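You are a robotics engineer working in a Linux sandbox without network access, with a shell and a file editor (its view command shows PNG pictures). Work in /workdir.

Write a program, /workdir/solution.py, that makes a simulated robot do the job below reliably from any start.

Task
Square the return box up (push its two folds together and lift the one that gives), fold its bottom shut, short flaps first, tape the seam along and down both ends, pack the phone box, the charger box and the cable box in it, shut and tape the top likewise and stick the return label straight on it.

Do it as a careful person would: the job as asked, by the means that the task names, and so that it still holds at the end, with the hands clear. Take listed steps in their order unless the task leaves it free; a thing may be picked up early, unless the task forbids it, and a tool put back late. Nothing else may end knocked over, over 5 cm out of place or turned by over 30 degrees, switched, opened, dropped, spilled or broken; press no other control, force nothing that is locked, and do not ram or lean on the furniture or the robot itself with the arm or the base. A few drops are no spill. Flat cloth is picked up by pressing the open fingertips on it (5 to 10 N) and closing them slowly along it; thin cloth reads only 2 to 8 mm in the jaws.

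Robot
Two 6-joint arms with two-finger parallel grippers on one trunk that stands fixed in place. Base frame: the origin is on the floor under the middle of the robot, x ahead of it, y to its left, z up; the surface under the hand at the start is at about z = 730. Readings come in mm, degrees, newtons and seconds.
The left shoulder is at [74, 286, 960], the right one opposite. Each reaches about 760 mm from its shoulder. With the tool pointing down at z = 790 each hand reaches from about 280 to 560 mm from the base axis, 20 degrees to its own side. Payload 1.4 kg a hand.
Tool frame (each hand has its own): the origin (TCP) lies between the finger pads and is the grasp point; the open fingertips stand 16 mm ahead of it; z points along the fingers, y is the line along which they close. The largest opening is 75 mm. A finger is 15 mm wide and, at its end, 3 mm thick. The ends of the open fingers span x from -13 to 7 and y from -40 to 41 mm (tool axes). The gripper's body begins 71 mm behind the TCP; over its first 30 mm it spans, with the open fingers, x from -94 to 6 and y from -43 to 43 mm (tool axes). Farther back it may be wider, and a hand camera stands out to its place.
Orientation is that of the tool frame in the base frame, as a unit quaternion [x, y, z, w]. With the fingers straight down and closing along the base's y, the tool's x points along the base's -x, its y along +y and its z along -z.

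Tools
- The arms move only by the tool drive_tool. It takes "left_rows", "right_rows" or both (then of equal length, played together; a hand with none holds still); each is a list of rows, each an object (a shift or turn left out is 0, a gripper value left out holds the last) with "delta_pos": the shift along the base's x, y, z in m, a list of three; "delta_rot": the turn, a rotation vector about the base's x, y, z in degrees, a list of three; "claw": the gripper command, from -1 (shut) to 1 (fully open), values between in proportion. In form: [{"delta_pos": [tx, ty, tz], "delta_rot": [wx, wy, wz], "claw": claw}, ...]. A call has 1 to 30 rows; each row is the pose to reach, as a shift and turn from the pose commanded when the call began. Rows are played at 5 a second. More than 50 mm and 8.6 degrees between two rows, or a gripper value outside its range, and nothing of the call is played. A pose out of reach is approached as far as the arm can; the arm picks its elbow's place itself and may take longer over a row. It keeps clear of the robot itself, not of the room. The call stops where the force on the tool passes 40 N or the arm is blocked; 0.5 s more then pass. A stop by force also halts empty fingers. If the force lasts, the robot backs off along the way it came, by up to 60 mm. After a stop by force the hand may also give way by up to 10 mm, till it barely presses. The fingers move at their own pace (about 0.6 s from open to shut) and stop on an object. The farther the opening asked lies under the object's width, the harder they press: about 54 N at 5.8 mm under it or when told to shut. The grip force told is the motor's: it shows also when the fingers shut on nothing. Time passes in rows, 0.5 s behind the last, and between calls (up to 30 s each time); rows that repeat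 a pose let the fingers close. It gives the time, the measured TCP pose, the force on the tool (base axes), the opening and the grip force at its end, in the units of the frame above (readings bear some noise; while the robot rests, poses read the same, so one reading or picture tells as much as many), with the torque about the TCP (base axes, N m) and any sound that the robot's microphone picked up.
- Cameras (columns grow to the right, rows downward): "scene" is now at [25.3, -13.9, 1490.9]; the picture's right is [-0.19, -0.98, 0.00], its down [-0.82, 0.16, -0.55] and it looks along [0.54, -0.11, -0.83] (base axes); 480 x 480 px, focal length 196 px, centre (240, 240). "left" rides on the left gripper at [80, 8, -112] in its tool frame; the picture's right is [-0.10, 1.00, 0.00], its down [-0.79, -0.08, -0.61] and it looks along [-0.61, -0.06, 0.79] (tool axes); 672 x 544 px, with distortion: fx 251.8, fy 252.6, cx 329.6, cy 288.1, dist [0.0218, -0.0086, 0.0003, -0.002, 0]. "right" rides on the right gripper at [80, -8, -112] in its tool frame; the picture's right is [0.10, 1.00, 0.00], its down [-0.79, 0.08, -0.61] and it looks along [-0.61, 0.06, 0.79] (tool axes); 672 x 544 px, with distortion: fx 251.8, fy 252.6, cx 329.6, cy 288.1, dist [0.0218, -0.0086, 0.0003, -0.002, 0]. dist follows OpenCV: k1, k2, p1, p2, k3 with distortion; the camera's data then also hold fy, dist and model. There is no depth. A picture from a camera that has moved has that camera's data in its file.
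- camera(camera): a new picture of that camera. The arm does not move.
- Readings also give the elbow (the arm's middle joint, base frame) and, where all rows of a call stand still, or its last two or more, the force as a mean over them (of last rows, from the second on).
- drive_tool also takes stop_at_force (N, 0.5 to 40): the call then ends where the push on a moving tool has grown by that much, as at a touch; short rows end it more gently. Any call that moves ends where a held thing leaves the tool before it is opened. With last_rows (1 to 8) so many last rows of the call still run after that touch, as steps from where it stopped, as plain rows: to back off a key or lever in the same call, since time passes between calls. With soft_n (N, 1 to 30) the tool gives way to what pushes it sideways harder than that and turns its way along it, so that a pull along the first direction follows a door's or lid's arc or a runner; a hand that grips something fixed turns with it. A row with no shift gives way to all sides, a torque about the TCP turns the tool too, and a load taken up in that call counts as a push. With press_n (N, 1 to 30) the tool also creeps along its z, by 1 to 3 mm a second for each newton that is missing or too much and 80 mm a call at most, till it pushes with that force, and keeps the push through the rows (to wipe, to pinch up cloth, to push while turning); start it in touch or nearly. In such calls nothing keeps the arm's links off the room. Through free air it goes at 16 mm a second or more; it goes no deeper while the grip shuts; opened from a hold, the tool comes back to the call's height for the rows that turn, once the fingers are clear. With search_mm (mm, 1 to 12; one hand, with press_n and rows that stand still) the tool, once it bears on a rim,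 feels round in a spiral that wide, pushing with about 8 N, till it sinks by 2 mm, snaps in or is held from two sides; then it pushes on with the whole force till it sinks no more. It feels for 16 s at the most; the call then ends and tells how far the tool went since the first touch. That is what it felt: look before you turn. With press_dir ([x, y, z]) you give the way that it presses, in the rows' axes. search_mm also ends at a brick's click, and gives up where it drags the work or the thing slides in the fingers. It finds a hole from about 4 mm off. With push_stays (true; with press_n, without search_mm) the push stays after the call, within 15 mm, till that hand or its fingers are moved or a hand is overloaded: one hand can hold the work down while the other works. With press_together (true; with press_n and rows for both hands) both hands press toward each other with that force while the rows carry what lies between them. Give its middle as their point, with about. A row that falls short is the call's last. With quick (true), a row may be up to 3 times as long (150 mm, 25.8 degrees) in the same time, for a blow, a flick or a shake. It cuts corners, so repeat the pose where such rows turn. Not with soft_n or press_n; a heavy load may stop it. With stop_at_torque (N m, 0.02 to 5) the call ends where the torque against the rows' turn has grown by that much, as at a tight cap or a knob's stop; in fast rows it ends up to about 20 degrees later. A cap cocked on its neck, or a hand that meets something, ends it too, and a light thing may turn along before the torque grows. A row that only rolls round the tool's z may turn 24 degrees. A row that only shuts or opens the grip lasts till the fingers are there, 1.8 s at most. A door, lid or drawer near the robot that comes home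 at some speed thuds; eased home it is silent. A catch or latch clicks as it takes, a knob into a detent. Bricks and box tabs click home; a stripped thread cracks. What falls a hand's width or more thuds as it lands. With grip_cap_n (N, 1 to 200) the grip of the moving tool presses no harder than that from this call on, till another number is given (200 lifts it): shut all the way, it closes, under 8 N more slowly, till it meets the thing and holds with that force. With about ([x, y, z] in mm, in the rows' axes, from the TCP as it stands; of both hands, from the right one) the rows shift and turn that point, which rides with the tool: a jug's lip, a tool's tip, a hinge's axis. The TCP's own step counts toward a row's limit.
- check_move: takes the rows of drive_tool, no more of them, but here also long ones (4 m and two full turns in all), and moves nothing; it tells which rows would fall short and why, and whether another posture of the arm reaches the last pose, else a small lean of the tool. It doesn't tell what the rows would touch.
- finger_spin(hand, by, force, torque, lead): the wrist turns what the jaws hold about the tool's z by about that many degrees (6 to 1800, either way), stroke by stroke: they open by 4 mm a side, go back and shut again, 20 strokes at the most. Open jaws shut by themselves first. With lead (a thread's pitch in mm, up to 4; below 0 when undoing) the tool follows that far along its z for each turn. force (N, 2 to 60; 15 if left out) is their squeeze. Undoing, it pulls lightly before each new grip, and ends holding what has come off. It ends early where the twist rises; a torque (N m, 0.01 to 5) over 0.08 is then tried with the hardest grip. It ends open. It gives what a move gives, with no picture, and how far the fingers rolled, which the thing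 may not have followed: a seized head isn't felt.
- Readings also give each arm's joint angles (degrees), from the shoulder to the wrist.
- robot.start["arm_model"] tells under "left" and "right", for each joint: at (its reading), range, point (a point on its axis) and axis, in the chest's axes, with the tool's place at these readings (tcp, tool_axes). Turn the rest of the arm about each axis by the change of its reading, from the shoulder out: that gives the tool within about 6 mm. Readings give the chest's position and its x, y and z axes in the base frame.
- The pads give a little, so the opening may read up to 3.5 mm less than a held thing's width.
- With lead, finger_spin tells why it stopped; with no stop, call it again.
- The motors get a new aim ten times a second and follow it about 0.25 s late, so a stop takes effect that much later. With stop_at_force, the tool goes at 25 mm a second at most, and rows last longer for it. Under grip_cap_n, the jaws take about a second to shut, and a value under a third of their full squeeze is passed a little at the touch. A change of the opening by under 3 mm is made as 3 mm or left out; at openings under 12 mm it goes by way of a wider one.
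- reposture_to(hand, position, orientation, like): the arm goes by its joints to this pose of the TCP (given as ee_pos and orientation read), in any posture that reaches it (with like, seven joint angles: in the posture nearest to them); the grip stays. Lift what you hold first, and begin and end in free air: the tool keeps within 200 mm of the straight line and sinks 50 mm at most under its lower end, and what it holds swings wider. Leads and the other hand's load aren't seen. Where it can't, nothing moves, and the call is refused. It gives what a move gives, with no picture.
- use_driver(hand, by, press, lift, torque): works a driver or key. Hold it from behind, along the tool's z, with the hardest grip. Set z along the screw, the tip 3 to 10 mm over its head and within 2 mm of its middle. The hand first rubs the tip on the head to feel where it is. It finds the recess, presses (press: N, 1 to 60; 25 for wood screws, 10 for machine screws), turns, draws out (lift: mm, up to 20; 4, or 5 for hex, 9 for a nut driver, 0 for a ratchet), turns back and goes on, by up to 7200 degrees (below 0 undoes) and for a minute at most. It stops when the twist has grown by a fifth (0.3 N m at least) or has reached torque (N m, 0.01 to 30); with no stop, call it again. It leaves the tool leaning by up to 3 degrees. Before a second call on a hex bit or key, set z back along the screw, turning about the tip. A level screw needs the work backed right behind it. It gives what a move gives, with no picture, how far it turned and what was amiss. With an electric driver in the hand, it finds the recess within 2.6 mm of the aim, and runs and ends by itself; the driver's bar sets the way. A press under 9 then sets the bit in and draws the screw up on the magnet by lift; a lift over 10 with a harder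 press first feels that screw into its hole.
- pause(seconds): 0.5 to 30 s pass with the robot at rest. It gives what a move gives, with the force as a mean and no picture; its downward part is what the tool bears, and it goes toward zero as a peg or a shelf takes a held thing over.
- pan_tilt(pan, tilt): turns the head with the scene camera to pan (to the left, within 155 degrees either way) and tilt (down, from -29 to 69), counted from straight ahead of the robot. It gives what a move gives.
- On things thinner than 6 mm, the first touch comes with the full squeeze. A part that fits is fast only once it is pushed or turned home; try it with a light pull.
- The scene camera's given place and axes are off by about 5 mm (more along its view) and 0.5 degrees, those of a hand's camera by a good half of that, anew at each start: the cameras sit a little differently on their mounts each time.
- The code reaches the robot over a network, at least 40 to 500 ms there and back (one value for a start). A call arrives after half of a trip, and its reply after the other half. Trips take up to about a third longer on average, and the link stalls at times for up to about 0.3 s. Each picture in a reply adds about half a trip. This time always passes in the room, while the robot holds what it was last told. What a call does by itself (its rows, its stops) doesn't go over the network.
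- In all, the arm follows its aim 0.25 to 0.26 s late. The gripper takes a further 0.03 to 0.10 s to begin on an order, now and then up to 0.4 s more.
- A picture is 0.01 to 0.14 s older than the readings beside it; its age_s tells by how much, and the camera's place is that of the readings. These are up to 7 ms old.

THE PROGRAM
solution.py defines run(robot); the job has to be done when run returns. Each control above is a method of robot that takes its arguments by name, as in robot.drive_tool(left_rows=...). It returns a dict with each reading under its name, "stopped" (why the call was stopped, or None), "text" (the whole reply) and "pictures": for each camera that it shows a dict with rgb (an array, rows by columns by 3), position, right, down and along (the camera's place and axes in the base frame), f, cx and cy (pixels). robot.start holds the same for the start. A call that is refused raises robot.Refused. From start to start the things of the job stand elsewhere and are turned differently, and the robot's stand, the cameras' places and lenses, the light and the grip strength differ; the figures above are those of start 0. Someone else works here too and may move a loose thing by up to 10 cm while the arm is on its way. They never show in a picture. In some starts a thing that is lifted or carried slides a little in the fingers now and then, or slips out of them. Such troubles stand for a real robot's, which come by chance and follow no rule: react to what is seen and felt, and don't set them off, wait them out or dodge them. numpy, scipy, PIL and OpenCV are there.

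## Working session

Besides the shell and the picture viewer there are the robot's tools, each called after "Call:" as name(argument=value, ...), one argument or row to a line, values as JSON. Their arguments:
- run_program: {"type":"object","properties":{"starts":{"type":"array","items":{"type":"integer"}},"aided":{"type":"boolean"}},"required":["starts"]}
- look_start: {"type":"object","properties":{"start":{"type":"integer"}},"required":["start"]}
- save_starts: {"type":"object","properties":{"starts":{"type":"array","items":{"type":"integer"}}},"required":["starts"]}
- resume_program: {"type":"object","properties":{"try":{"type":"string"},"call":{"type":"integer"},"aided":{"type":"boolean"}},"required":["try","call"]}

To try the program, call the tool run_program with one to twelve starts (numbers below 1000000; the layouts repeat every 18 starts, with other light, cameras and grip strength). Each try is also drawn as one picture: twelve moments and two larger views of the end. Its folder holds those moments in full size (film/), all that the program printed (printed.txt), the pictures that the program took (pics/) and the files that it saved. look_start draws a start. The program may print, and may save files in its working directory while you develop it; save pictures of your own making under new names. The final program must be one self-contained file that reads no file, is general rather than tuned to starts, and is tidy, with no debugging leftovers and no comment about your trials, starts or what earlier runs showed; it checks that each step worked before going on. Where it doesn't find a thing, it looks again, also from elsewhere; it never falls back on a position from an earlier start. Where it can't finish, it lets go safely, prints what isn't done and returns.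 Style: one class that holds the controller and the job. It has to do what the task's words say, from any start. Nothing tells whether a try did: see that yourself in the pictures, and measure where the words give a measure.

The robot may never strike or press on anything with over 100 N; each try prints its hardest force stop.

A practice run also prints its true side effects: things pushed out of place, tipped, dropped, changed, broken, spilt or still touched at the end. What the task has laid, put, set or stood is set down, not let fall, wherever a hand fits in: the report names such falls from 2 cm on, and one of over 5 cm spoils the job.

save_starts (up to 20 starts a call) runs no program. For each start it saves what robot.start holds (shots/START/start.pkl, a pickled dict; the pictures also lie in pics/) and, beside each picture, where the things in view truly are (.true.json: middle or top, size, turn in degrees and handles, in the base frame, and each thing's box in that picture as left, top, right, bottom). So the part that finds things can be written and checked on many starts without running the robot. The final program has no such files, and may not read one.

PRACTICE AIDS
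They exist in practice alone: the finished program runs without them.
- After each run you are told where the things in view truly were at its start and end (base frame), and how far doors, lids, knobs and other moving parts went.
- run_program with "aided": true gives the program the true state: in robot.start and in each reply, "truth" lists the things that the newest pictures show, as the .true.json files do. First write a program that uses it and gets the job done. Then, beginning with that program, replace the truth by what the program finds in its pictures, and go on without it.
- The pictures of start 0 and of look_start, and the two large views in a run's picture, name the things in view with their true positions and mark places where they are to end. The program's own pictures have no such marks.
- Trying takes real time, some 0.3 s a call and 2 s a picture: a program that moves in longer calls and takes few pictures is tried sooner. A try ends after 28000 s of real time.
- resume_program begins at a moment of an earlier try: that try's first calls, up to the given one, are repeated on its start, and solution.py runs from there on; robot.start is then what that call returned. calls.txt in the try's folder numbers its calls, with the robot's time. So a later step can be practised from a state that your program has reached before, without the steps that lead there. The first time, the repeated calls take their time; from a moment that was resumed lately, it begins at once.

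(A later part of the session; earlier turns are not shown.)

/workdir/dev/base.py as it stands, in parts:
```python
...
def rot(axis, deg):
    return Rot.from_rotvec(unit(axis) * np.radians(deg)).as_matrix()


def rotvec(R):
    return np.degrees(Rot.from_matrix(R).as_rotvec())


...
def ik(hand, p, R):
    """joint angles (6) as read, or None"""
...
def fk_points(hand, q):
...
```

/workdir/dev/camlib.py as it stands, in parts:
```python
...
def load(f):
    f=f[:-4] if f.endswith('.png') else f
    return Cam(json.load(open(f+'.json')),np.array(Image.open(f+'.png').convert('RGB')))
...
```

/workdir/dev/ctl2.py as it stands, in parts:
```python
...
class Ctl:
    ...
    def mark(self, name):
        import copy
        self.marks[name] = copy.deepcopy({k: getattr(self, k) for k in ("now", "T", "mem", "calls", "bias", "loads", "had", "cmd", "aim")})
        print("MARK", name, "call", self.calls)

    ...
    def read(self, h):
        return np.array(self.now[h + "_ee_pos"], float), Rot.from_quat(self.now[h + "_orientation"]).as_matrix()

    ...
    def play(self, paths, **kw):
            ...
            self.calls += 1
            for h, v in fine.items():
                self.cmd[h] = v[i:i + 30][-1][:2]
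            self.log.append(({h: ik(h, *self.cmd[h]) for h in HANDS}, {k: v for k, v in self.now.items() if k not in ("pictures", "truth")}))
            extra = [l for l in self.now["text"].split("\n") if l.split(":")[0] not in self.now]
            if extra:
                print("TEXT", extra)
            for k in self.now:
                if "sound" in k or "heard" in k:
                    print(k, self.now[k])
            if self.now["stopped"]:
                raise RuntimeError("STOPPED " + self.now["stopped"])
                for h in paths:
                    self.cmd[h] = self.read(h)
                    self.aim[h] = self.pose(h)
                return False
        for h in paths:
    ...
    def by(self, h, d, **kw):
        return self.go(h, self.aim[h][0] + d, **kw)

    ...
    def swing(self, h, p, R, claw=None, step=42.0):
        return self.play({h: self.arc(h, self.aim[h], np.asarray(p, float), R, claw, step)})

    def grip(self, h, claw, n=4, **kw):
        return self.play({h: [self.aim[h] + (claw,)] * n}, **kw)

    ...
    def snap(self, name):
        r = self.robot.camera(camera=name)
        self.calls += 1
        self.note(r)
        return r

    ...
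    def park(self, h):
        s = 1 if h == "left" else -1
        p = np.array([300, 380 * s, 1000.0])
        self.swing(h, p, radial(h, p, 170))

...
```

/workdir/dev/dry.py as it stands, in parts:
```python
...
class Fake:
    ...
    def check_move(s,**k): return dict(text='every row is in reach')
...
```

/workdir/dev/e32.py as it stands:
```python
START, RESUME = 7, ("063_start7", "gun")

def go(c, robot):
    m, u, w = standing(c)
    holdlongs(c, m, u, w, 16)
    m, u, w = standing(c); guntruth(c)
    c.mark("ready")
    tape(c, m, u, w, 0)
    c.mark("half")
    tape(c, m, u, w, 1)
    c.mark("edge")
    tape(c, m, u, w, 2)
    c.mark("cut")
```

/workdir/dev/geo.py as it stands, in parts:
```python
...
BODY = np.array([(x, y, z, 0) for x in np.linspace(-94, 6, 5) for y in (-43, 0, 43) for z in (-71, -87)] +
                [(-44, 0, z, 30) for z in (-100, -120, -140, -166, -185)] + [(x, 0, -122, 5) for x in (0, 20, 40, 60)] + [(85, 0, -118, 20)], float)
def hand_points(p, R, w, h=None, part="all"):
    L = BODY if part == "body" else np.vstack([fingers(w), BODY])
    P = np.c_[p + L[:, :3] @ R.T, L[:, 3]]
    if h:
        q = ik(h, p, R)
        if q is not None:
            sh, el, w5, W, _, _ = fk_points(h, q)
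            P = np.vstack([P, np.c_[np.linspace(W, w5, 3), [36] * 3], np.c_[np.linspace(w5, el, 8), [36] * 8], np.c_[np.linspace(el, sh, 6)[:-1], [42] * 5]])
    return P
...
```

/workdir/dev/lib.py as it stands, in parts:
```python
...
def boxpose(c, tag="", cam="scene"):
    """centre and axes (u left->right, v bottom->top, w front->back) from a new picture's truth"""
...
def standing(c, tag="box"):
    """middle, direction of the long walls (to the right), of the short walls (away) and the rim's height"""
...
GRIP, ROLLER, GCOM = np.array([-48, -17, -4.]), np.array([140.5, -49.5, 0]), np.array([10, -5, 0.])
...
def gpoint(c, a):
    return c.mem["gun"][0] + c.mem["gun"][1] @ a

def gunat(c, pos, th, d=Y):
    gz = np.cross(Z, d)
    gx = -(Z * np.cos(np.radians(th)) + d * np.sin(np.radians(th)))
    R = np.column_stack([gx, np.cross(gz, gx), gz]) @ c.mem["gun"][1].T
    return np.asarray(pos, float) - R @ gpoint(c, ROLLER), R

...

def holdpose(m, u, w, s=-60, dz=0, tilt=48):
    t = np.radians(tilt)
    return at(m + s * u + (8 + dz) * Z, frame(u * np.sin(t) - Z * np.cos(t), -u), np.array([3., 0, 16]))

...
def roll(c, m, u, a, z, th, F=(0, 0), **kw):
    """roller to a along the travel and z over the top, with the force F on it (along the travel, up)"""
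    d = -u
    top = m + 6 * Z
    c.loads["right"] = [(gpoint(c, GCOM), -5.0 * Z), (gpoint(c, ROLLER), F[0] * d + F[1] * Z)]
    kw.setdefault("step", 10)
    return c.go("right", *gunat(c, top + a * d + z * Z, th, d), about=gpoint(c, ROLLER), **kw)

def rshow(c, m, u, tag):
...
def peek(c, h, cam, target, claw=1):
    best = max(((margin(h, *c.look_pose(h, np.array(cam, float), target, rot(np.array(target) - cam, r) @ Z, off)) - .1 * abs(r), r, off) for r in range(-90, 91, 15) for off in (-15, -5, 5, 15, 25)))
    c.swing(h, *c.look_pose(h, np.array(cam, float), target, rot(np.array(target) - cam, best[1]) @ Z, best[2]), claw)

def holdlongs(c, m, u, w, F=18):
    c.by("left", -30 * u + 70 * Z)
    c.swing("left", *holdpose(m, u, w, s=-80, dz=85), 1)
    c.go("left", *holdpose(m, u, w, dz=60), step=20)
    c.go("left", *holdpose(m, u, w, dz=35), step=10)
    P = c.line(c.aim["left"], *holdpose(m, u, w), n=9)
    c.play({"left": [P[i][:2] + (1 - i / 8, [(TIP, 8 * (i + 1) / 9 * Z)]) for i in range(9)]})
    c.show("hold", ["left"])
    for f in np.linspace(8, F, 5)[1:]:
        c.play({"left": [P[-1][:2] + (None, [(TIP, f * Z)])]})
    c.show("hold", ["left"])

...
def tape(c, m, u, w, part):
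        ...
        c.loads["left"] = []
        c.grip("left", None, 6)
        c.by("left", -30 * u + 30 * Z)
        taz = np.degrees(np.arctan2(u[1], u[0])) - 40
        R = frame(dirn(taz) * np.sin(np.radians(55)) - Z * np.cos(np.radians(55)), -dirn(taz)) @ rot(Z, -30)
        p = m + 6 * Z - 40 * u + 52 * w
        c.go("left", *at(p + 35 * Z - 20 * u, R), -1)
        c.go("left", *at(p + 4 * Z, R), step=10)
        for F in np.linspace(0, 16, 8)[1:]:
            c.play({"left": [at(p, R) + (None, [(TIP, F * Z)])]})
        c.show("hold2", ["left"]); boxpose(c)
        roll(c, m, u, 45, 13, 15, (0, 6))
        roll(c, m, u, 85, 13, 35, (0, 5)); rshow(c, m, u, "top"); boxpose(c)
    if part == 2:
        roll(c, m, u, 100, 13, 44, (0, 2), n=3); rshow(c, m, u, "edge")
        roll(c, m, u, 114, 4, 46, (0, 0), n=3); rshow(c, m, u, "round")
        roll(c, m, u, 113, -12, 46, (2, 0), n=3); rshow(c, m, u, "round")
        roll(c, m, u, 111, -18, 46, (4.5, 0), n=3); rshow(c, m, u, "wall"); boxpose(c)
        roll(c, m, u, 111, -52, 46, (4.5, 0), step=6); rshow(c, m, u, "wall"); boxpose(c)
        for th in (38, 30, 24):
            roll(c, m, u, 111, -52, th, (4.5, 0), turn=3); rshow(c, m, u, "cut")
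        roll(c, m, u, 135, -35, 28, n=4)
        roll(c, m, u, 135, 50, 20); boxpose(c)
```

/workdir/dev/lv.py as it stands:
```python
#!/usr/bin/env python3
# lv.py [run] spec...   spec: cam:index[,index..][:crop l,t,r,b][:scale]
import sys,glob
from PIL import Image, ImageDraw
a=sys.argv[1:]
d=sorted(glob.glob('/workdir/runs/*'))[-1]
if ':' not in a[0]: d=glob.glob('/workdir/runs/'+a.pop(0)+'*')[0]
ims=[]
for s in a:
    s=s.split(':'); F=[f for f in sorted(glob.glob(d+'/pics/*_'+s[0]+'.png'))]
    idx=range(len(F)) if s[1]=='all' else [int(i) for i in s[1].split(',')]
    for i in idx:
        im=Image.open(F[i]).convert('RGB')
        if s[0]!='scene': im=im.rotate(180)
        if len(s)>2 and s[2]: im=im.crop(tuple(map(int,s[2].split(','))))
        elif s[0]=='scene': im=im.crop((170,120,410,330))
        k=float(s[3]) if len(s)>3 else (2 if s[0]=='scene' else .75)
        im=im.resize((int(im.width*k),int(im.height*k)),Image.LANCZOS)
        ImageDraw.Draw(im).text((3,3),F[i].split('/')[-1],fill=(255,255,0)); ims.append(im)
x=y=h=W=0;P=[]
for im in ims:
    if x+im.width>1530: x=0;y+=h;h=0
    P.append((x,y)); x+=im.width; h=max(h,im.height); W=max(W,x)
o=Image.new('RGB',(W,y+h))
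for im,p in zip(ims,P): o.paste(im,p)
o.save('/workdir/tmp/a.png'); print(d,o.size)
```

Call:
resume_program(
  try="063_start7",
  call=145,
  aided=true,
)

```text
start 7: the program ran to its end; ended at 284 s after 9 calls; force stops 0; side effects: wc carton back bottom is still touched; wc carton front bottom is still touched; wc gun is still touched; picture: runs/066_start7/film.png
truly, at the start (base frame, mm): return box middle [505.0, -211.0, 732.0], turned -106.0 degrees; phone box middle [645.0, 193.0, 745.0], turned 156.0 degrees; return box inside top [467.0, -199.0, 803.0], turned -106.0 degrees; charger box middle [359.0, 53.0, 747.0], turned -37.0 degrees; cable box middle [525.0, 16.0, 743.0], turned -146.0 degrees; return label middle [647.0, 22.0, 805.0], turned -92.0 degrees; return box front bottom flap middle [427.0, -188.0, 732.0], turned to 0.0 degrees (shut 90.0, open 0.0); return box left bottom flap middle [438.0, -165.0, 738.0], turned to 0.0 degrees (shut 90.0, open 0.0); return box back bottom flap middle [388.0, -322.0, 741.0], turned to 0.0 degrees (shut 90.0, open 0.0); return box left wall middle [512.0, -187.0, 738.0], turned to 2.0 degrees (shut 90.0, open 0.0); return box back wall middle [466.0, -345.0, 741.0], turned to 178.0 degrees (shut 90.0, open 0.0); return box left top flap middle [587.0, -209.0, 738.0], turned to 0.0 degrees (shut 90.0, open 0.0); return box front top flap middle [583.0, -234.0, 732.0], turned to 0.0 degrees (shut 90.0, open 0.0); return box back top flap middle [544.0, -368.0, 741.0], turned to 0.0 degrees (shut 90.0, open 0.0); label feeder middle [673.0, 21.0, 767.0], turned -92.0 degrees
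truly, at the end (base frame, mm): return box middle [391.0, -207.0, 846.0], turned -57.0 degrees; phone box middle [645.0, 193.0, 745.0], turned 156.0 degrees; return box inside top [451.0, -168.0, 886.0], turned -57.0 degrees; charger box middle [302.0, 298.0, 747.0], turned 0.0 degrees; return label middle [647.0, 22.0, 805.0], turned -92.0 degrees; return box left bottom flap middle [417.0, -116.0, 889.0], turned to 88.6 degrees (shut 90.0, open 0.0); return box back bottom flap middle [482.0, -147.0, 902.0], turned to 73.9 degrees (shut 90.0, open 0.0); return box front bottom flap middle [420.0, -188.0, 901.0], turned to 75.0 degrees (shut 90.0, open 0.0); red tape gun middle [582.0, -381.0, 969.0], turned 126.0 degrees; return box left wall middle [398.0, -87.0, 846.0], turned to 89.9 degrees (shut 90.0, open 0.0); return box back wall middle [511.0, -128.0, 846.0], turned to 90.1 degrees (shut 90.0, open 0.0); return box right bottom flap middle [485.0, -219.0, 889.0], turned to 88.6 degrees (shut 90.0, open 0.0); return box left top flap middle [398.0, -87.0, 769.0], turned to 0.0 degrees (shut 90.0, open 0.0); return box back top flap middle [511.0, -128.0, 765.0], turned to 0.6 degrees (shut 90.0, open 0.0); return box front top flap middle [392.0, -207.0, 765.0], turned to 1.0 degrees (shut 90.0, open 0.0); box leaflet middle [776.0, -274.0, 863.0], turned -89.0 degrees
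truly, parts that move: return box front bottom flap turns from 90 (shut) to 0 (open) degrees: 0 at the start, 0 to 90.3 on the way, 75 at the end; return box left bottom flap turns from 90 (shut) to 0 (open) degrees: 0 at the start, 0 to 90 on the way, 88.6 at the end; return box back bottom flap turns from 90 (shut) to 0 (open) degrees: 0 at the start, 0 to 90.3 on the way, 73.9 at the end; return box left wall turns from 90 (shut) to 0 (open) degrees: 2 at the start, 2 to 89.9 on the way, 89.9 at the end; return box back wall turns from 90 (shut) to 0 (open) degrees: 178 at the start, 90.1 to 178 on the way, 90.1 at the end; return box left top flap turns from 90 (shut) to 0 (open) degrees: 0 at the start, 0 to 0 on the way, 0 at the end; return box front top flap turns from 90 (shut) to 0 (open) degrees: 0 at the start, 0 to 1 on the way, 1 at the end; return box back top flap turns from 90 (shut) to 0 (open) degrees: 0 at the start, 0 to 0.6 on the way, 0.6 at the end
box #146 [ 451. -168.  846.] u az -57 el -0 v [-0.  0. -1.] walls 90 90 ? bot lrfb 86 86 37 41 top 0 ? 1 1
hold l [ 422. -125.  908.] err [ 2. -4.  8.] F [-0.5  1.1  9.1] w 37.2
ERR STOPPED stopped in row 1 (left hand): the arm was blocked (hand on something outside); the commanded pose is now the measured one [326, 808, 649, 236]
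```

```bash
cd /workdir/dev; cat > t8.py <<'E'
from base import *
import pickle,glob,sys
h='left'
for run in sys.argv[1:]:
    L=pickle.load(open(glob.glob('/workdir/runs/%s*/log.pkl'%run)[0],'rb'))
    for i,(q,r) in enumerate(L):
        if i<4: continue
        j=np.delete(r[h+'_joint angles'],2)
        p,R=fk_points(h,q[h])[4:]
        Rr=Rot.from_quat(r[h+'_orientation']).as_matrix()
        print(run,i,'cmd',p.round(0),'read',np.round(r[h+'_ee_pos']),'e',np.linalg.norm(p-r[h+'_ee_pos']).round(),np.linalg.norm(rotvec(R@Rr.T)).round(1),'d',(q[h]-j).round(1),r['time'],np.round(r[h+'_contact_force']),(r['stopped'] or '')[:18])
E
python3 t8.py 064 065 066; grep -n -A8 "def holdlongs" ../runs/042_start7/solution.py; tail -22 ../runs/043_start7/solution.py | head -14
```

```text
064 4 cmd [381. -81. 851.] read [ 410. -118.  917.] e 81.0 13.9 d [-0.4  3.4  2.8  7.6 -0.3 -0.4] 280.8 [-2.  3.  8.] 
064 5 cmd [366. -62. 826.] read [ 408. -114.  911.] e 108.0 19.2 d [-0.2  4.8  3.5 10.9  0.2 -0.5] 281.8 [-0.  1. 12.] 
064 6 cmd [349. -42. 804.] read [ 417. -128.  930.] e 167.0 31.3 d [-0.4  6.8  4.7 19.8  0.6 -0.6] 283.5 [ 0. -0.  2.] stopped in row 1 (
065 4 cmd [381. -81. 851.] read [ 411. -117.  918.] e 82.0 13.8 d [-0.3  3.3  3.3  7.2 -0.4 -0.3] 280.8 [0. 0. 9.] 
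065 5 cmd [364. -59. 823.] read [ 420. -128.  934.] e 142.0 25.7 d [-0.2  5.5  4.4 16.   0.3 -0.6] 282.3 [0. 0. 2.] stopped in row 1 (
066 4 cmd [381. -81. 851.] read [ 410. -118.  917.] e 81.0 13.9 d [-0.4  3.4  2.8  7.6 -0.3 -0.4] 280.8 [-2.  3.  8.] 
066 5 cmd [374. -71. 838.] read [ 410. -115.  912.] e 93.0 16.4 d [-0.2  3.8  3.3  9.2 -0.1 -0.4] 281.8 [-1.  1. 11.] 
066 6 cmd [366. -62. 826.] read [ 408. -116.  911.] e 109.0 19.2 d [-0.3  4.6  3.8 10.9  0.1 -0.6] 282.8 [ 0. -1. 13.] 
066 7 cmd [357. -52. 815.] read [ 420. -127.  930.] e 152.0 28.2 d [ 0.   5.9  4.3 18.   0.6 -0.6] 284.3 [-0.  1.  3.] stopped in row 1 (
    if robot.start["right_gripper_width"] < 10 and type(robot).__name__ != "Fake": return
    m, u, w = standing(c)
    c.loads["left"] = [(TIP, 18 * Z)]; c.grip("left", None, 2)
    roll(c, m, u, -135, -55, -35, step=25); rshow(c, m, u, "near")
    roll(c, m, u, -113, -57, -35, step=5); rshow(c, m, u, "touch")
    roll(c, m, u, -112, -57, -35, (-2, 0), n=6); rshow(c, m, u, "press")
    roll(c, m, u, -112, -30, -35, (-2, -2)); rshow(c, m, u, "up")
    roll(c, m, u, -112, 0, -35, (-2, -2)); rshow(c, m, u, "up"); boxpose(c)
    roll(c, m, u, -106, 15, -30, (-2, -2), n=3); rshow(c, m, u, "corner")
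    roll(c, m, u, -85, 16, -25, (-3, 0), n=3); rshow(c, m, u, "corner"); boxpose(c)
    roll(c, m, u, -75, 13, -20, (-3, 5), n=3); rshow(c, m, u, "down")
    roll(c, m, u, -40, 13, -10, (-3, 6)); rshow(c, m, u, "top"); boxpose(c)
    roll(c, m, u, 5, 13, -5, (-3, 8)); rshow(c, m, u, "top"); boxpose(c)
    c.snap("left"); guntruth(c)
```

```bash
cd /workdir/dev; python3 - <<'E'
s=open('lib.py').read()
s=s.replace("for f in np.linspace(8, F, 5)[1:]:","for f in (F,):")
s=s.replace("for F in np.linspace(0, 16, 8)[1:]:","for F in (5, 9):")
s=s.replace("def holdpose(m, u, w, s=-60, dz=0, tilt=48):","def holdpose(m, u, w, s=-60, dz=2, tilt=42):")
open('lib.py','w').write(s)
E
sed -i 's/holdlongs(c, m, u, w, 16)/holdlongs(c, m, u, w, 13)/' e32.py; ./mk e32.py
```

```text
calls 34 OK
```

Call:
resume_program(
  try="063_start7",
  call=145,
  aided=true,
)

```text
start 7: the program ran to its end; ended at 331 s after 43 calls; force stops 0; side effects: wc carton back bottom is still touched; wc gun is still touched; picture: runs/067_start7/film.png
truly, at the start (base frame, mm): return box middle [505.0, -211.0, 732.0], turned -106.0 degrees; phone box middle [645.0, 193.0, 745.0], turned 156.0 degrees; return box inside top [467.0, -199.0, 803.0], turned -106.0 degrees; charger box middle [359.0, 53.0, 747.0], turned -37.0 degrees; cable box middle [525.0, 16.0, 743.0], turned -146.0 degrees; return label middle [647.0, 22.0, 805.0], turned -92.0 degrees; return box front bottom flap middle [427.0, -188.0, 732.0], turned to 0.0 degrees (shut 90.0, open 0.0); return box left bottom flap middle [438.0, -165.0, 738.0], turned to 0.0 degrees (shut 90.0, open 0.0); return box back bottom flap middle [388.0, -322.0, 741.0], turned to 0.0 degrees (shut 90.0, open 0.0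); return box left wall middle [512.0, -187.0, 738.0], turned to 2.0 degrees (shut 90.0, open 0.0); return box back wall middle [466.0, -345.0, 741.0], turned to 178.0 degrees (shut 90.0, open 0.0); return box left top flap middle [587.0, -209.0, 738.0], turned to 0.0 degrees (shut 90.0, open 0.0); return box front top flap middle [583.0, -234.0, 732.0], turned to 0.0 degrees (shut 90.0, open 0.0); return box back top flap middle [544.0, -368.0, 741.0], turned to 0.0 degrees (shut 90.0, open 0.0); label feeder middle [673.0, 21.0, 767.0], turned -92.0 degrees
truly, at the end (base frame, mm): return box middle [403.0, -217.0, 846.0], turned -54.0 degrees; phone box middle [645.0, 193.0, 745.0], turned 156.0 degrees; charger box middle [302.0, 298.0, 747.0], turned 0.0 degrees; return label middle [647.0, 22.0, 805.0], turned -92.0 degrees; return box back bottom flap middle [490.0, -153.0, 892.0], turned to 90.2 degrees (shut 90.0, open 0.0); return box left bottom flap middle [424.0, -125.0, 888.0], turned to 89.9 degrees (shut 90.0, open 0.0); red tape gun middle [379.0, -67.0, 1096.0], turned -55.0 degrees; return box back wall middle [519.0, -132.0, 846.0], turned to 90.1 degrees (shut 90.0, open 0.0); return box left wall middle [403.0, -96.0, 846.0], turned to 89.9 degrees (shut 90.0, open 0.0); return box front bottom flap middle [431.0, -195.0, 892.0], turned to 90.2 degrees (shut 90.0, open 0.0); return box right bottom flap middle [497.0, -223.0, 888.0], turned to 89.9 degrees (shut 90.0, open 0.0); return box back top flap middle [518.0, -132.0, 765.0], turned to 1.9 degrees (shut 90.0, open 0.0); return box left top flap middle [403.0, -96.0, 769.0], turned to 0.0 degrees (shut 90.0, open 0.0); return box front top flap middle [403.0, -216.0, 765.0], turned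 to 0.4 degrees (shut 90.0, open 0.0); label feeder middle [673.0, 21.0, 767.0], turned -92.0 degrees; box leaflet middle [776.0, -274.0, 863.0], turned -89.0 degrees
truly, parts that move: return box front bottom flap turns from 90 (shut) to 0 (open) degrees: 0 at the start, 0 to 90.3 on the way, 90.2 at the end; return box left bottom flap turns from 90 (shut) to 0 (open) degrees: 0 at the start, 0 to 90 on the way, 89.9 at the end; return box back bottom flap turns from 90 (shut) to 0 (open) degrees: 0 at the start, 0 to 90.2 on the way, 90.2 at the end; return box left wall turns from 90 (shut) to 0 (open) degrees: 2 at the start, 2 to 89.9 on the way, 89.9 at the end; return box back wall turns from 90 (shut) to 0 (open) degrees: 178 at the start, 90.1 to 178 on the way, 90.1 at the end; return box left top flap turns from 90 (shut) to 0 (open) degrees: 0 at the start, 0 to 0 on the way, 0 at the end; return box front top flap turns from 90 (shut) to 0 (open) degrees: 0 at the start, 0 to 1 on the way, 0.4 at the end; return box back top flap turns from 90 (shut) to 0 (open) degrees: 0 at the start, 0 to 2 on the way, 1.9 at the end
box #146 [ 451. -168.  846.] u az -57 el -0 v [-0.  0. -1.] walls 90 90 ? bot lrfb 86 86 37 41 top 0 ? 1 1
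hold l [ 422. -125.  913.] err [ 1. -4. 11.] F [-0.8  1.5 10.1] w 36.9
hold l [ 420. -124.  902.] err [-1. -2. -0.] F [ 0.1  0.1 12.6] w 36.9
box #153 [ 452. -167.  846.] u az -57 el -0 v [-0.  0. -1.] walls 90 90 ? bot lrfb 90 90 90 90 top 0 ? 0 2
  gun off [-5. -1. -3.] handle off [-6. -2. -2.] []
MARK ready call 153
touch a -116 z -53 side -1 th -20 F [-0.4  0.9  1.6] w 21.9
press a -112 z -54 side -2 th -20 F [-4.7  1.3  0.3] w 21.9
heard rip
up a -111 z -22 side -3 th -20 F [-4.7  0.2  0. ] w 21.9
heard rip
up a -65 z 21 side 8 th -27 F [-1.4  0.6  0.7] w 21.9
 #159 [ 452. -167.  846.] u az -57 el 0 v [-0. -0. -1.] walls 90 90 ? bot lrfb 90 90 90 90 top 0 ? 0 2
corner a -87 z 20 side -2 th -20 F [-0.3  1.5  0.9] w 21.9
heard rip
down a -83 z 13 side -2 th -14 F [-0.5  5.6  0.6] w 21.9
heard rip
heard rip
top a -9 z 13 side -2 th -4 F [-0.5  7.3  0.5] w 21.9
 #165 [ 452. -167.  846.] u az -57 el -0 v [-0.  0. -1.] walls 90 90 ? bot lrfb 90 90 90 90 top 0 ? 0 2
MARK half call 165
hold2 l [ 477. -104.  903.] err [4. 1. 9.] F [-0.1  1.8  9.8] w 0.0
 #172 [ 452. -167.  846.] u az -57 el -0 v [-0.  0. -1.] walls 90 90 ? bot lrfb 90 90 90 90 top 0 ? 0 1
heard rip, rip
heard rip, rip
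top a 84 z 15 side 1 th 35 F [0.  4.8 0.2] w 21.9
 #175 [ 452. -167.  846.] u az -57 el -0 v [-0.  0. -1.] walls 90 90 ? bot lrfb 90 90 90 90 top 0 ? 0 1
MARK edge call 175
edge a 103 z 7 side -0 th 42 F [-1.  -2.6 -2.4] w 21.9
round a 103 z 7 side 0 th 41 F [ -5.3 -13.6  -8.7] w 21.9
heard rip
round a 102 z -3 side -2 th 41 F [ -3.  -12.2  -8.2] w 21.9
wall a 98 z -13 side 2 th 42 F [ -1.  -12.4  -7.6] w 21.9
 #180 [ 454. -169.  846.] u az -55 el -0 v [-0.  0. -1.] walls 90 90 ? bot lrfb 90 90 90 90 top 0 ? 0 1
heard rip, snap
wall a 99 z -44 side 0 th 42 F [ -1.6 -12.7  -8.5] w 21.9
 #182 [ 455. -169.  846.] u az -56 el -0 v [-0.  0. -1.] walls 90 90 ? bot lrfb 90 90 90 90 top 0 ? 0 1
cut a 100 z -45 side 0 th 35 F [  0.3 -12.8  -8.7] w 21.9
cut a 97 z -44 side -1 th 27 F [  2.5 -11.5  -7.9] w 21.9
cut a 100 z -43 side -2 th 21 F [ 5.5 -7.4 -4.7] w 21.9
 #188 [ 461. -174.  846.] u az -54 el -0 v [-0.  0. -1.] walls 90 90 ? bot lrfb 90 90 90 90 top 0 ? 0 2
MARK cut call 188
```

```bash
cd /workdir/dev; python3 - <<'E'
from base import *
import pickle
L=pickle.load(open('/workdir/runs/067_start7/log.pkl','rb'))
h='right'
for i,(q,r) in enumerate(L[-12:]):
    j=np.delete(r[h+'_joint angles'],2)
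    p,R=fk_points(h,q[h])[4:]
    print(i,'cmd',p.round(0),q[h].round(0),'read',np.round(r[h+'_ee_pos']),'d',(q[h]-j).round(1),r['time'],np.round(r[h+'_contact_force']),np.round(r['left_contact_force']), [k for k in r if 'short' in k or 'reach' in k])
print([l for l in L[-8][1]['text'].split('\n') if not l.startswith(('left_','right_','chest','head'))])
E
./lv.py scene:-5,-4,-3,-2,-1:130,110,370,320:2
```

```text
0 cmd [ 417. -112. 1085.] [ 29. -20. 130.  -6.  88. -16.] read [ 421. -113. 1095.] d [ 0.5  0.   0.9  0.8  0.2 -0. ] 310.9 [ 1. -1.  2.] [ 2. -1. 12.] []
1 cmd [ 360.  -23. 1078.] [ 57. -14. 132. -17. 120. -29.] read [ 361.  -26. 1079.] d [ 0.3  0.3  0.1 -1.   0.1  1.1] 313.9 [ 0. -1.  2.] [ 2. -1. 12.] []
2 cmd [ 340.   11. 1082.] [ 66.  -8. 131. -26. 131. -38.] read [ 341.    6. 1060.] d [ 1.3  0.2 -0.9 -4.6  2.6 -3.3] 316.1 [ 0. -0. -2.] [ 1. -1. 12.] ['right hand out of reach, approached as far as the arm can']
3 cmd [ 330.   26. 1079.] [ 69.  -4. 130. -31. 135. -41.] read [ 341.    6. 1060.] d [ 4.7  3.8 -1.4 -9.3  6.8 -6.2] 317.1 [ 0.  0. -3.] [ 1.  0. 12.] ['right hand out of reach, approached as far as the arm can']
4 cmd [ 335.   14. 1058.] [ 69.  -3. 133. -33. 137. -43.] read [ 341.    5. 1050.] d [ 4.   4.5 -1.1 -7.5  8.6 -7.9] 318.4 [-1.  2. -3.] [ 1.  0. 10.] []
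5 cmd [ 341.   -2. 1046.] [ 68.  -2. 135. -33. 139. -46.] read [ 342.    3. 1039.] d [  3.1   4.2  -0.8  -6.3  10.7 -10.4] 319.8 [-2.  4. -3.] [ 1.  0. 10.] []
6 cmd [ 341.   -2. 1011.] [ 68.   3. 139. -43. 139. -46.] read [ 341.    4. 1008.] d [  3.    4.9  -1.1  -6.2  10.7 -10.1] 322.2 [-2.  1. -2.] [ 0. -1. 11.] []
7 cmd [ 355.  -20. 1029.] [ 63.  -4. 140. -37. 133. -39.] read [ 353.  -13. 1019.] d [ 3.3  3.7 -0.7 -6.3 11.6 -9.4] 323.9 [-2.  5. -4.] [ 1. -1. 10.] []
8 cmd [ 371.  -39. 1045.] [ 57. -10. 140. -33. 126. -32.] read [ 368.  -34. 1030.] d [ 4.2  2.6 -0.4 -6.6 12.1 -8.9] 325.3 [-2.  5. -5.] [ 1. -2.  9.] []
9 cmd [ 383.  -54. 1056.] [ 51. -14. 140. -30. 119. -27.] read [ 378.  -49. 1036.] d [ 4.7  2.  -0.3 -6.9 13.2 -8.8] 326.5 [-2.  6. -3.] [-0. -0. 10.] []
10 cmd [ 350.    3. 1075.] [ 61. -11. 135. -29. 123. -24.] read [ 358.  -19. 1046.] d [ 5.9  2.7 -1.7 -8.6  8.4 -4.8] 328.1 [-0. -2. -5.] [-0. -1. 11.] []
11 cmd [ 364.  -21. 1172.] [ 54. -18. 118.  -6. 115. -17.] read [ 372.  -40. 1137.] d [ 6.3  0.6 -0.7 -8.1  8.5 -3.8] 330.8 [ 1.  1. -6.] [-1. -0. 11.] []
['time: 318.4', "right joints allow a turn about the tool's z of: [150.0, -70.0]", 'heard: rip']
/workdir/runs/067_start7 (1440, 840)
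```

View /workdir/tmp/a.png

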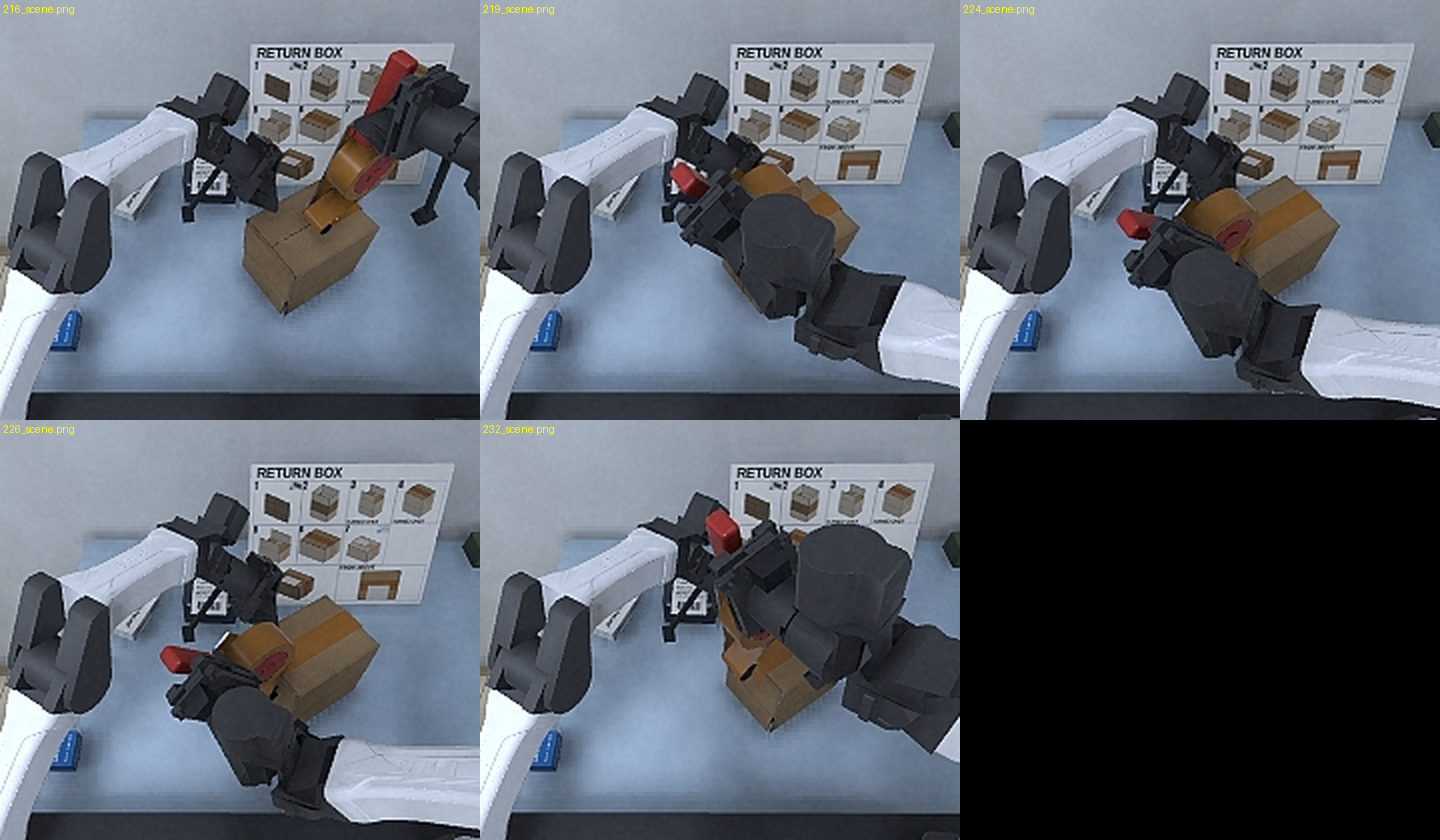

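```bash
cd /workdir/dev; cat > e34.py <<'E'
START, RESUME = 7, ("067_start7", "edge")

def why(c, h, poses, tag):
    p0, R0 = c.cmd[h]
    rows = [{"delta_pos": ((p - p0) / 1000).tolist(), "delta_rot": rotvec(R @ R0.T).tolist()} for p, R in poses]
    r = c.robot.check_move(**{h + "_rows": rows}); c.calls += 1
    print(tag, [ik(h, *p).round(0) for p in poses[-1:]], r["text"][:400].replace("\n", " | "))

def go(c, robot):
    m, u, w = standing(c)
    top = m + 6 * Z
    for a, z, th in ((100, 13, 44), (114, 4, 46), (114, 4, 35), (111, -52, 46), (111, -52, 35)):
        why(c, "right", [gunat(c, top - a * u + z * Z, th, -u)], str((a, z, th)))
    c.loads["left"] = []
    c.grip("left", None, 3)
    c.by("left", 60 * Z - 20 * u)
    c.park("left")
    for a, z, th in ((100, 13, 44), (114, 4, 46), (114, 4, 35), (111, -52, 46), (111, -52, 35)):
        why(c, "right", [gunat(c, top - a * u + z * Z, th, -u)], str((a, z, th)))
E
./mk e34.py
```

```text
calls 3 OK
```

Call:
resume_program(
  try="067_start7",
  call=175,
  aided=true,
)

```text
start 7: the program ran to its end; ended at 324 s after 14 calls; force stops 0; side effects: wc gun is still touched; picture: runs/068_start7/film.png
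truly, at the start (base frame, mm): return box middle [505.0, -211.0, 732.0], turned -106.0 degrees; phone box middle [645.0, 193.0, 745.0], turned 156.0 degrees; return box inside top [467.0, -199.0, 803.0], turned -106.0 degrees; charger box middle [359.0, 53.0, 747.0], turned -37.0 degrees; cable box middle [525.0, 16.0, 743.0], turned -146.0 degrees; return label middle [647.0, 22.0, 805.0], turned -92.0 degrees; return box front bottom flap middle [427.0, -188.0, 732.0], turned to 0.0 degrees (shut 90.0, open 0.0); return box left bottom flap middle [438.0, -165.0, 738.0], turned to 0.0 degrees (shut 90.0, open 0.0); return box back bottom flap middle [388.0, -322.0, 741.0], turned to 0.0 degrees (shut 90.0, open 0.0); return box left wall middle [512.0, -187.0, 738.0], turned to 2.0 degrees (shut 90.0, open 0.0); return box back wall middle [466.0, -345.0, 741.0], turned to 178.0 degrees (shut 90.0, open 0.0); return box left top flap middle [587.0, -209.0, 738.0], turned to 0.0 degrees (shut 90.0, open 0.0); return box front top flap middle [583.0, -234.0, 732.0], turned to 0.0 degrees (shut 90.0, open 0.0); return box back top flap middle [544.0, -368.0, 741.0], turned to 0.0 degrees (shut 90.0, open 0.0); label feeder middle [673.0, 21.0, 767.0], turned -92.0 degrees
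truly, at the end (base frame, mm): return box middle [392.0, -207.0, 846.0], turned -57.0 degrees; phone box middle [645.0, 193.0, 745.0], turned 156.0 degrees; charger box middle [302.0, 298.0, 747.0], turned 0.0 degrees; cable box middle [503.0, 304.0, 743.0], turned 89.0 degrees; return label middle [647.0, 22.0, 805.0], turned -92.0 degrees; red tape gun middle [376.0, -64.0, 1050.0], turned -56.0 degrees; return box left bottom flap middle [418.0, -116.0, 888.0], turned to 90.0 degrees (shut 90.0, open 0.0); return box left wall middle [399.0, -86.0, 846.0], turned to 89.9 degrees (shut 90.0, open 0.0); return box front bottom flap middle [422.0, -187.0, 892.0], turned to 90.3 degrees (shut 90.0, open 0.0); return box back bottom flap middle [482.0, -147.0, 892.0], turned to 90.1 degrees (shut 90.0, open 0.0); return box back wall middle [512.0, -128.0, 846.0], turned to 90.1 degrees (shut 90.0, open 0.0); return box right bottom flap middle [486.0, -218.0, 888.0], turned to 90.0 degrees (shut 90.0, open 0.0); return box left top flap middle [399.0, -86.0, 769.0], turned to 0.0 degrees (shut 90.0, open 0.0); return box front top flap middle [392.0, -207.0, 765.0], turned to 0.4 degrees (shut 90.0, open 0.0); return box back top flap middle [511.0, -128.0, 765.0], turned to 1.3 degrees (shut 90.0, open 0.0); label feeder middle [673.0, 21.0, 767.0], turned -92.0 degrees
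truly, parts that move: return box front bottom flap turns from 90 (shut) to 0 (open) degrees: 0 at the start, 0 to 90.3 on the way, 90.3 at the end; return box left bottom flap turns from 90 (shut) to 0 (open) degrees: 0 at the start, 0 to 90 on the way, 90 at the end; return box back bottom flap turns from 90 (shut) to 0 (open) degrees: 0 at the start, 0 to 90.2 on the way, 90.1 at the end; return box left wall turns from 90 (shut) to 0 (open) degrees: 2 at the start, 2 to 89.9 on the way, 89.9 at the end; return box back wall turns from 90 (shut) to 0 (open) degrees: 178 at the start, 90.1 to 178 on the way, 90.1 at the end; return box left top flap turns from 90 (shut) to 0 (open) degrees: 0 at the start, 0 to 0 on the way, 0 at the end; return box front top flap turns from 90 (shut) to 0 (open) degrees: 0 at the start, 0 to 1 on the way, 0.4 at the end; return box back top flap turns from 90 (shut) to 0 (open) degrees: 0 at the start, 0 to 1.8 on the way, 1.3 at the end
box #176 [ 452. -167.  846.] u az -57 el -0 v [-0.  0. -1.] walls 90 90 ? bot lrfb 90 90 90 90 top 0 ? 0 1
(100, 13, 44) [array([ 66.,  -8., 131., -22., 130., -37.])] every row is in reach
(114, 4, 46) [array([ 69.,  -3., 131., -26., 133., -39.])] right hand would fall short: row 1 (row 1: the arm would meet the other arm; short by 18.0 mm and 4.0 degrees; no clear posture reaches the last pose from here; it does with the tool turned by [2.0, 1.0, 15.0] degrees about the base axes)
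(114, 4, 35) [array([ 62., -11., 131., -18., 125., -29.])] every row is in reach
(111, -52, 46) [array([ 68.,   4., 139., -41., 133., -39.])] every row is in reach
(111, -52, 35) [array([ 61.,  -6., 140., -33., 124., -29.])] every row is in reach
(100, 13, 44) [array([ 66.,  -8., 131., -22., 130., -37.])] every row is in reach
(114, 4, 46) [array([ 69.,  -3., 131., -26., 133., -39.])] every row is in reach
(114, 4, 35) [array([ 62., -11., 131., -18., 125., -29.])] every row is in reach
(111, -52, 46) [array([ 68.,   4., 139., -41., 133., -39.])] every row is in reach
(111, -52, 35) [array([ 61.,  -6., 140., -33., 124., -29.])] every row is in reach
```

```bash
cd /workdir/dev; python3 - <<'E'
from geo import *
import pickle
L=pickle.load(open('/workdir/runs/067_start7/log.pkl','rb'))
for i in (-11,-10,-9,-8,-6):
  q,r=L[i]
  for tag,ql in (('cmd',q['left']),('read',np.delete(r['left_joint angles'],2))):
    qr=np.delete(r['right_joint angles'],2)
    P=hand_points(*fk_points('left',ql)[4:],0,'left'); Q=hand_points(*fk_points('right',qr)[4:],22,'right')
    D=np.linalg.norm(P[:, None, :3] - Q[None, :, :3], axis=2) - P[:, None, 3] - Q[None, :, 3]
    a,b=np.unravel_index(D.argmin(),D.shape)
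    print(i,tag,D.min().round(),a-len(P),P[a].round(),b-len(Q),Q[b].round())
print(len(BODY), L[-9][0]['left'])
print(fk_points('left',np.delete(L[-9][1]['left_joint angles'],2))[:5])
E
```

```text
-11 cmd 53.0 -11 [ 416.   71. 1063.   36.] -311 [ 367.   -2. 1078.    0.]
-11 read 56.0 -11 [ 408.   77. 1102.   36.] -311 [ 367.   -2. 1078.    0.]
-10 cmd 37.0 -10 [ 386.   90. 1070.   36.] -311 [ 346.   30. 1058.    0.]
-10 read 49.0 -11 [ 408.   77. 1102.   36.] -309 [ 358.   13. 1077.    0.]
-9 cmd 37.0 -10 [ 386.   90. 1070.   36.] -311 [ 346.   30. 1058.    0.]
-9 read 49.0 -11 [ 408.   77. 1102.   36.] -309 [ 358.   13. 1076.    0.]
-8 cmd 39.0 -10 [ 386.   90. 1070.   36.] -311 [ 347.   30. 1048.    0.]
-8 read 53.0 -11 [ 408.   77. 1102.   36.] -309 [ 359.   12. 1067.    0.]
-6 cmd 56.0 -11 [ 416.   71. 1063.   36.] -309 [ 359.   11. 1024.    0.]
-6 read 70.0 -8 [ 317.  135. 1110.   36.] -120 [ 270.   47. 1074.    0.]
40 [ 32.74  58.76  55.72  42.15  48.72 -20.5 ]
(array([ 76.83, 289.2 , 960.  ]), array([ 256.56,  173.81, 1115.18]), array([ 468.27,   37.9 , 1096.97]), array([ 503.18,   15.48, 1035.69]), array([474.44, -96.28, 908.12]))
```

```bash
cd /workdir/dev; python3 - <<'E'
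s=open('lib.py').read()
i=s.index("    if part == 2:")
s=s[:i]+'''    if part == 2:
        roll(c, m, u, 100, 13, 37, (0, 2), n=3); rshow(c, m, u, "edge")
        roll(c, m, u, 114, 4, 37, (0, 0), n=3); rshow(c, m, u, "round")
        roll(c, m, u, 113, -12, 41, (2, 0), n=3); rshow(c, m, u, "round")
        roll(c, m, u, 111, -20, 44, (4.5, 0), n=3); rshow(c, m, u, "wall"); boxpose(c)
        roll(c, m, u, 111, -40, 48, (4.5, 0), step=6); rshow(c, m, u, "wall")
        roll(c, m, u, 111, -62, 48, (4.5, 0), step=6); rshow(c, m, u, "wall"); boxpose(c)
        for th in (42, 36, 30, 24):
            roll(c, m, u, 111, -62, th, (4.5, 0), turn=3); rshow(c, m, u, "cut")
        roll(c, m, u, 135, -45, 28, n=4)
        roll(c, m, u, 135, 50, 20); boxpose(c)

def putgun(c, g, G):
    h = "right"
    R = G @ c.mem["gun"][1].T
    p = g - R @ c.mem["gun"][0]
    c.loads[h] = [(gpoint(c, GCOM), -5.0 * Z)]
    c.swing(h, p + 200 * Z, R)
    c.go(h, p + 25 * Z, step=25)
    c.go(h, p + 2 * Z, step=8)
    c.loads[h] = []
    c.go(h, p, n=4)
    c.grip(h, 0.6)
    c.go(h, p + 110 * Z)
'''
open('lib.py','w').write(s)
s=open('ctl2.py').read()
s=s.replace('''if "sound" in k or "heard" in k:''','''if "sound" in k or "heard" in k or "out of reach" in k:''')
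open('ctl2.py','w').write(s)
s=open('geo.py').read()
s=s.replace("np.linspace(w5, el, 8), [36] * 8]","np.linspace(w5, el, 8), [62] * 8]")
open('geo.py','w').write(s)
E
cat > e35.py <<'E'
START, RESUME = 7, ("067_start7", "edge")

def go(c, robot):
    m, u, w = standing(c)
    tape(c, m, u, w, 2)
    c.mark("cut")
    c.loads["left"] = []
    c.grip("left", None, 4)
    c.by("left", 50 * Z - 20 * u)
    c.go("right", *gunat(c, m + 100 * u + 90 * Z, 0, -u))
    putgun(c, np.array([399, -473, 759.0]), rot(Z, 49))
    c.park("right")
    c.park("left")
    m, u, w = standing(c)
    c.mark("taped")
    peek(c, "left", m - 260 * u + 60 * Z, m - 95 * u - 30 * Z); c.snap("left")
    peek(c, "right", m + 260 * u + 60 * Z, m + 95 * u - 30 * Z); c.snap("right")
E
./mk e35.py
```

```text
1 go:822 tape:795 roll:623 {'apart': 5}
2 go:822 tape:796 roll:623 {'apart': 1}
3 go:822 tape:797 roll:623 {'apart': 1}
4 go:822 tape:798 roll:623 {'apart': 10}
11 go:822 tape:803 roll:623 {'apart': 0}
12 go:822 tape:804 roll:623 {'apart': 0}
calls 24 y", line 638, in peek
    c.swing(h, *c.look_pose(h, np.array(cam, float), target, rot(np.array(target) - cam, best[1]) @ Z, best[2]), claw)
    ~~~~~~~^^^^^^^^^^^^^^^^^^^^^^^^^^^^^^^^^^^^^^^^^^^^^^^^^^^^^^^^^^^^^^^^^^^^^^^^^^^^^^^^^^^^^^^^^^^^^^^^^^^^^^^^^^^
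  File "/workdir/solution.py", line 282, in swing
    return self.play({h: self.arc(h, self.aim[h], np.asarray(p, float), R, claw, step)})
           ~~~~~~~~~^^^^^^^^^^^^^^^^^^^^^^^^^^^^^^^^^^^^^^^^^^^^^^^^^^^^^^^^^^^^^^^^^^^^
  File "/workdir/solution.py", line 200, in play
    raise RuntimeError("out of reach %s %s %s" % (h, p, q))
RuntimeError: out of reach right [ 427.17 -300.79  960.25] [-19.49  37.24  74.16  89.27  58.57  69.03]
```

```bash
cd /workdir/dev; sed -i 's/peek(c, "right", m + 260 \* u + 60 \* Z, m + 95 \* u - 30 \* Z); c.snap("right")/peek(c, "right", m + 200 * u - 130 * w + 90 * Z, m + 95 * u - 30 * Z); c.snap("right")/' e35.py; ./mk e35.py
```

```text
1 go:822 tape:795 roll:623 {'apart': 5}
2 go:822 tape:796 roll:623 {'apart': 1}
3 go:822 tape:797 roll:623 {'apart': 1}
4 go:822 tape:798 roll:623 {'apart': 10}
11 go:822 tape:803 roll:623 {'apart': 0}
12 go:822 tape:804 roll:623 {'apart': 0}
calls 25 OK
```

Call:
resume_program(
  try="067_start7",
  call=175,
  aided=true,
)

```text
start 7: the program ran to its end; ended at 370 s after 32 calls; force stops 0; side effects: wc carton is still touched; picture: runs/069_start7/film.png
truly, at the start (base frame, mm): return box middle [505.0, -211.0, 732.0], turned -106.0 degrees; phone box middle [645.0, 193.0, 745.0], turned 156.0 degrees; return box inside top [467.0, -199.0, 803.0], turned -106.0 degrees; charger box middle [359.0, 53.0, 747.0], turned -37.0 degrees; cable box middle [525.0, 16.0, 743.0], turned -146.0 degrees; return label middle [647.0, 22.0, 805.0], turned -92.0 degrees; return box front bottom flap middle [427.0, -188.0, 732.0], turned to 0.0 degrees (shut 90.0, open 0.0); return box left bottom flap middle [438.0, -165.0, 738.0], turned to 0.0 degrees (shut 90.0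, open 0.0); return box back bottom flap middle [388.0, -322.0, 741.0], turned to 0.0 degrees (shut 90.0, open 0.0); return box left wall middle [512.0, -187.0, 738.0], turned to 2.0 degrees (shut 90.0, open 0.0); return box back wall middle [466.0, -345.0, 741.0], turned to 178.0 degrees (shut 90.0, open 0.0); return box left top flap middle [587.0, -209.0, 738.0], turned to 0.0 degrees (shut 90.0, open 0.0); return box front top flap middle [583.0, -234.0, 732.0], turned to 0.0 degrees (shut 90.0, open 0.0); return box back top flap middle [544.0, -368.0, 741.0], turned to 0.0 degrees (shut 90.0, open 0.0); label feeder middle [673.0, 21.0, 767.0], turned -92.0 degrees
truly, at the end (base frame, mm): return box middle [398.0, -209.0, 846.0], turned -55.0 degrees; phone box middle [645.0, 193.0, 745.0], turned 156.0 degrees; return box inside top [456.0, -168.0, 886.0], turned -55.0 degrees; charger box middle [302.0, 298.0, 747.0], turned 0.0 degrees; return label middle [647.0, 22.0, 805.0], turned -92.0 degrees; return box right bottom flap middle [491.0, -218.0, 888.0], turned to 89.9 degrees (shut 90.0, open 0.0); return box left bottom flap middle [422.0, -118.0, 888.0], turned to 89.9 degrees (shut 90.0, open 0.0); return box left wall middle [401.0, -89.0, 846.0], turned to 89.9 degrees (shut 90.0, open 0.0); return box right wall middle [512.0, -248.0, 846.0], turned to 89.9 degrees (shut 90.0, open 0.0); return box front bottom flap middle [427.0, -189.0, 892.0], turned to 90.2 degrees (shut 90.0, open 0.0); return box back bottom flap middle [486.0, -148.0, 892.0], turned to 90.2 degrees (shut 90.0, open 0.0); return box right top flap middle [512.0, -248.0, 769.0], turned to 0.1 degrees (shut 90.0, open 0.0); return box left top flap middle [401.0, -89.0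, 769.0], turned to 0.0 degrees (shut 90.0, open 0.0); return box back wall middle [516.0, -127.0, 846.0], turned to 90.1 degrees (shut 90.0, open 0.0); return box front top flap middle [397.0, -209.0, 765.0], turned to -0.3 degrees (shut 90.0, open 0.0); return box back top flap middle [515.0, -128.0, 765.0], turned to 1.6 degrees (shut 90.0, open 0.0)
truly, parts that move: return box front bottom flap turns from 90 (shut) to 0 (open) degrees: 0 at the start, 0 to 90.3 on the way, 90.2 at the end; return box left bottom flap turns from 90 (shut) to 0 (open) degrees: 0 at the start, 0 to 90 on the way, 89.9 at the end; return box back bottom flap turns from 90 (shut) to 0 (open) degrees: 0 at the start, 0 to 90.2 on the way, 90.2 at the end; return box left wall turns from 90 (shut) to 0 (open) degrees: 2 at the start, 2 to 89.9 on the way, 89.9 at the end; return box back wall turns from 90 (shut) to 0 (open) degrees: 178 at the start, 90.1 to 178 on the way, 90.1 at the end; return box left top flap turns from 90 (shut) to 0 (open) degrees: 0 at the start, 0 to 0 on the way, 0 at the end; return box front top flap turns from 90 (shut) to 0 (open) degrees: 0 at the start, -0.3 to 0.5 on the way, -0.3 at the end; return box back top flap turns from 90 (shut) to 0 (open) degrees: 0 at the start, 0 to 1.7 on the way, 1.6 at the end
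box #176 [ 452. -167.  846.] u az -57 el -0 v [ 0.  0. -1.] walls 90 90 ? bot lrfb 90 ? 90 90 top 0 ? ? 1
edge a 103 z 7 side 3 th 36 F [ 0.   0.2 -0.5] w 21.9
round a 116 z 8 side -1 th 36 F [ 0.4 -0.1  0.5] w 21.9
heard rip
round a 104 z -2 side -0 th 42 F [1.3 0.1 0.2] w 21.9
wall a 102 z -10 side 1 th 45 F [ 3.5 -0.  -0. ] w 21.9
 #181 [ 452. -167.  846.] u az -57 el -0 v [-0. -0. -1.] walls 90 90 ? bot lrfb 90 ? 90 90 top 0 ? 0 1
wall a 103 z -32 side 3 th 49 F [ 3.4 -0.8  0.1] w 21.9
wall a 103 z -55 side 1 th 49 F [ 3.5 -0.2 -0. ] w 21.9
 #184 [ 452. -167.  846.] u az -57 el -0 v [-0. -0. -1.] walls 90 90 ? bot lrfb 90 ? 90 90 top 0 ? 0 1
cut a 102 z -55 side 0 th 43 F [4.2 1.8 0.5] w 21.9
heard snap
cut a 104 z -54 side -0 th 37 F [4.2 1.3 0.9] w 21.9
cut a 103 z -50 side -6 th 31 F [4.  2.  0.7] w 21.9
cut a 105 z -43 side -13 th 25 F [3.9 2.5 0.1] w 21.9
 #191 [ 454. -169.  846.] u az -56 el 0 v [ 0. -0. -1.] walls 90 90 ? bot lrfb 90 ? 90 90 top 0 ? 0 2
MARK cut call 191
box #203 [ 455. -169.  846.] u az -56 el 0 v [ 0.  0. -1.] walls 90 90 ? bot lrfb 90 ? 90 90 top 0 ? 0 2
MARK taped call 203
```

```bash
cd /workdir/dev; ./lv.py scene:-1:130,110,370,320:2 left:-1 right:-1
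```

```text
/workdir/runs/069_start7 (1488, 420)
```

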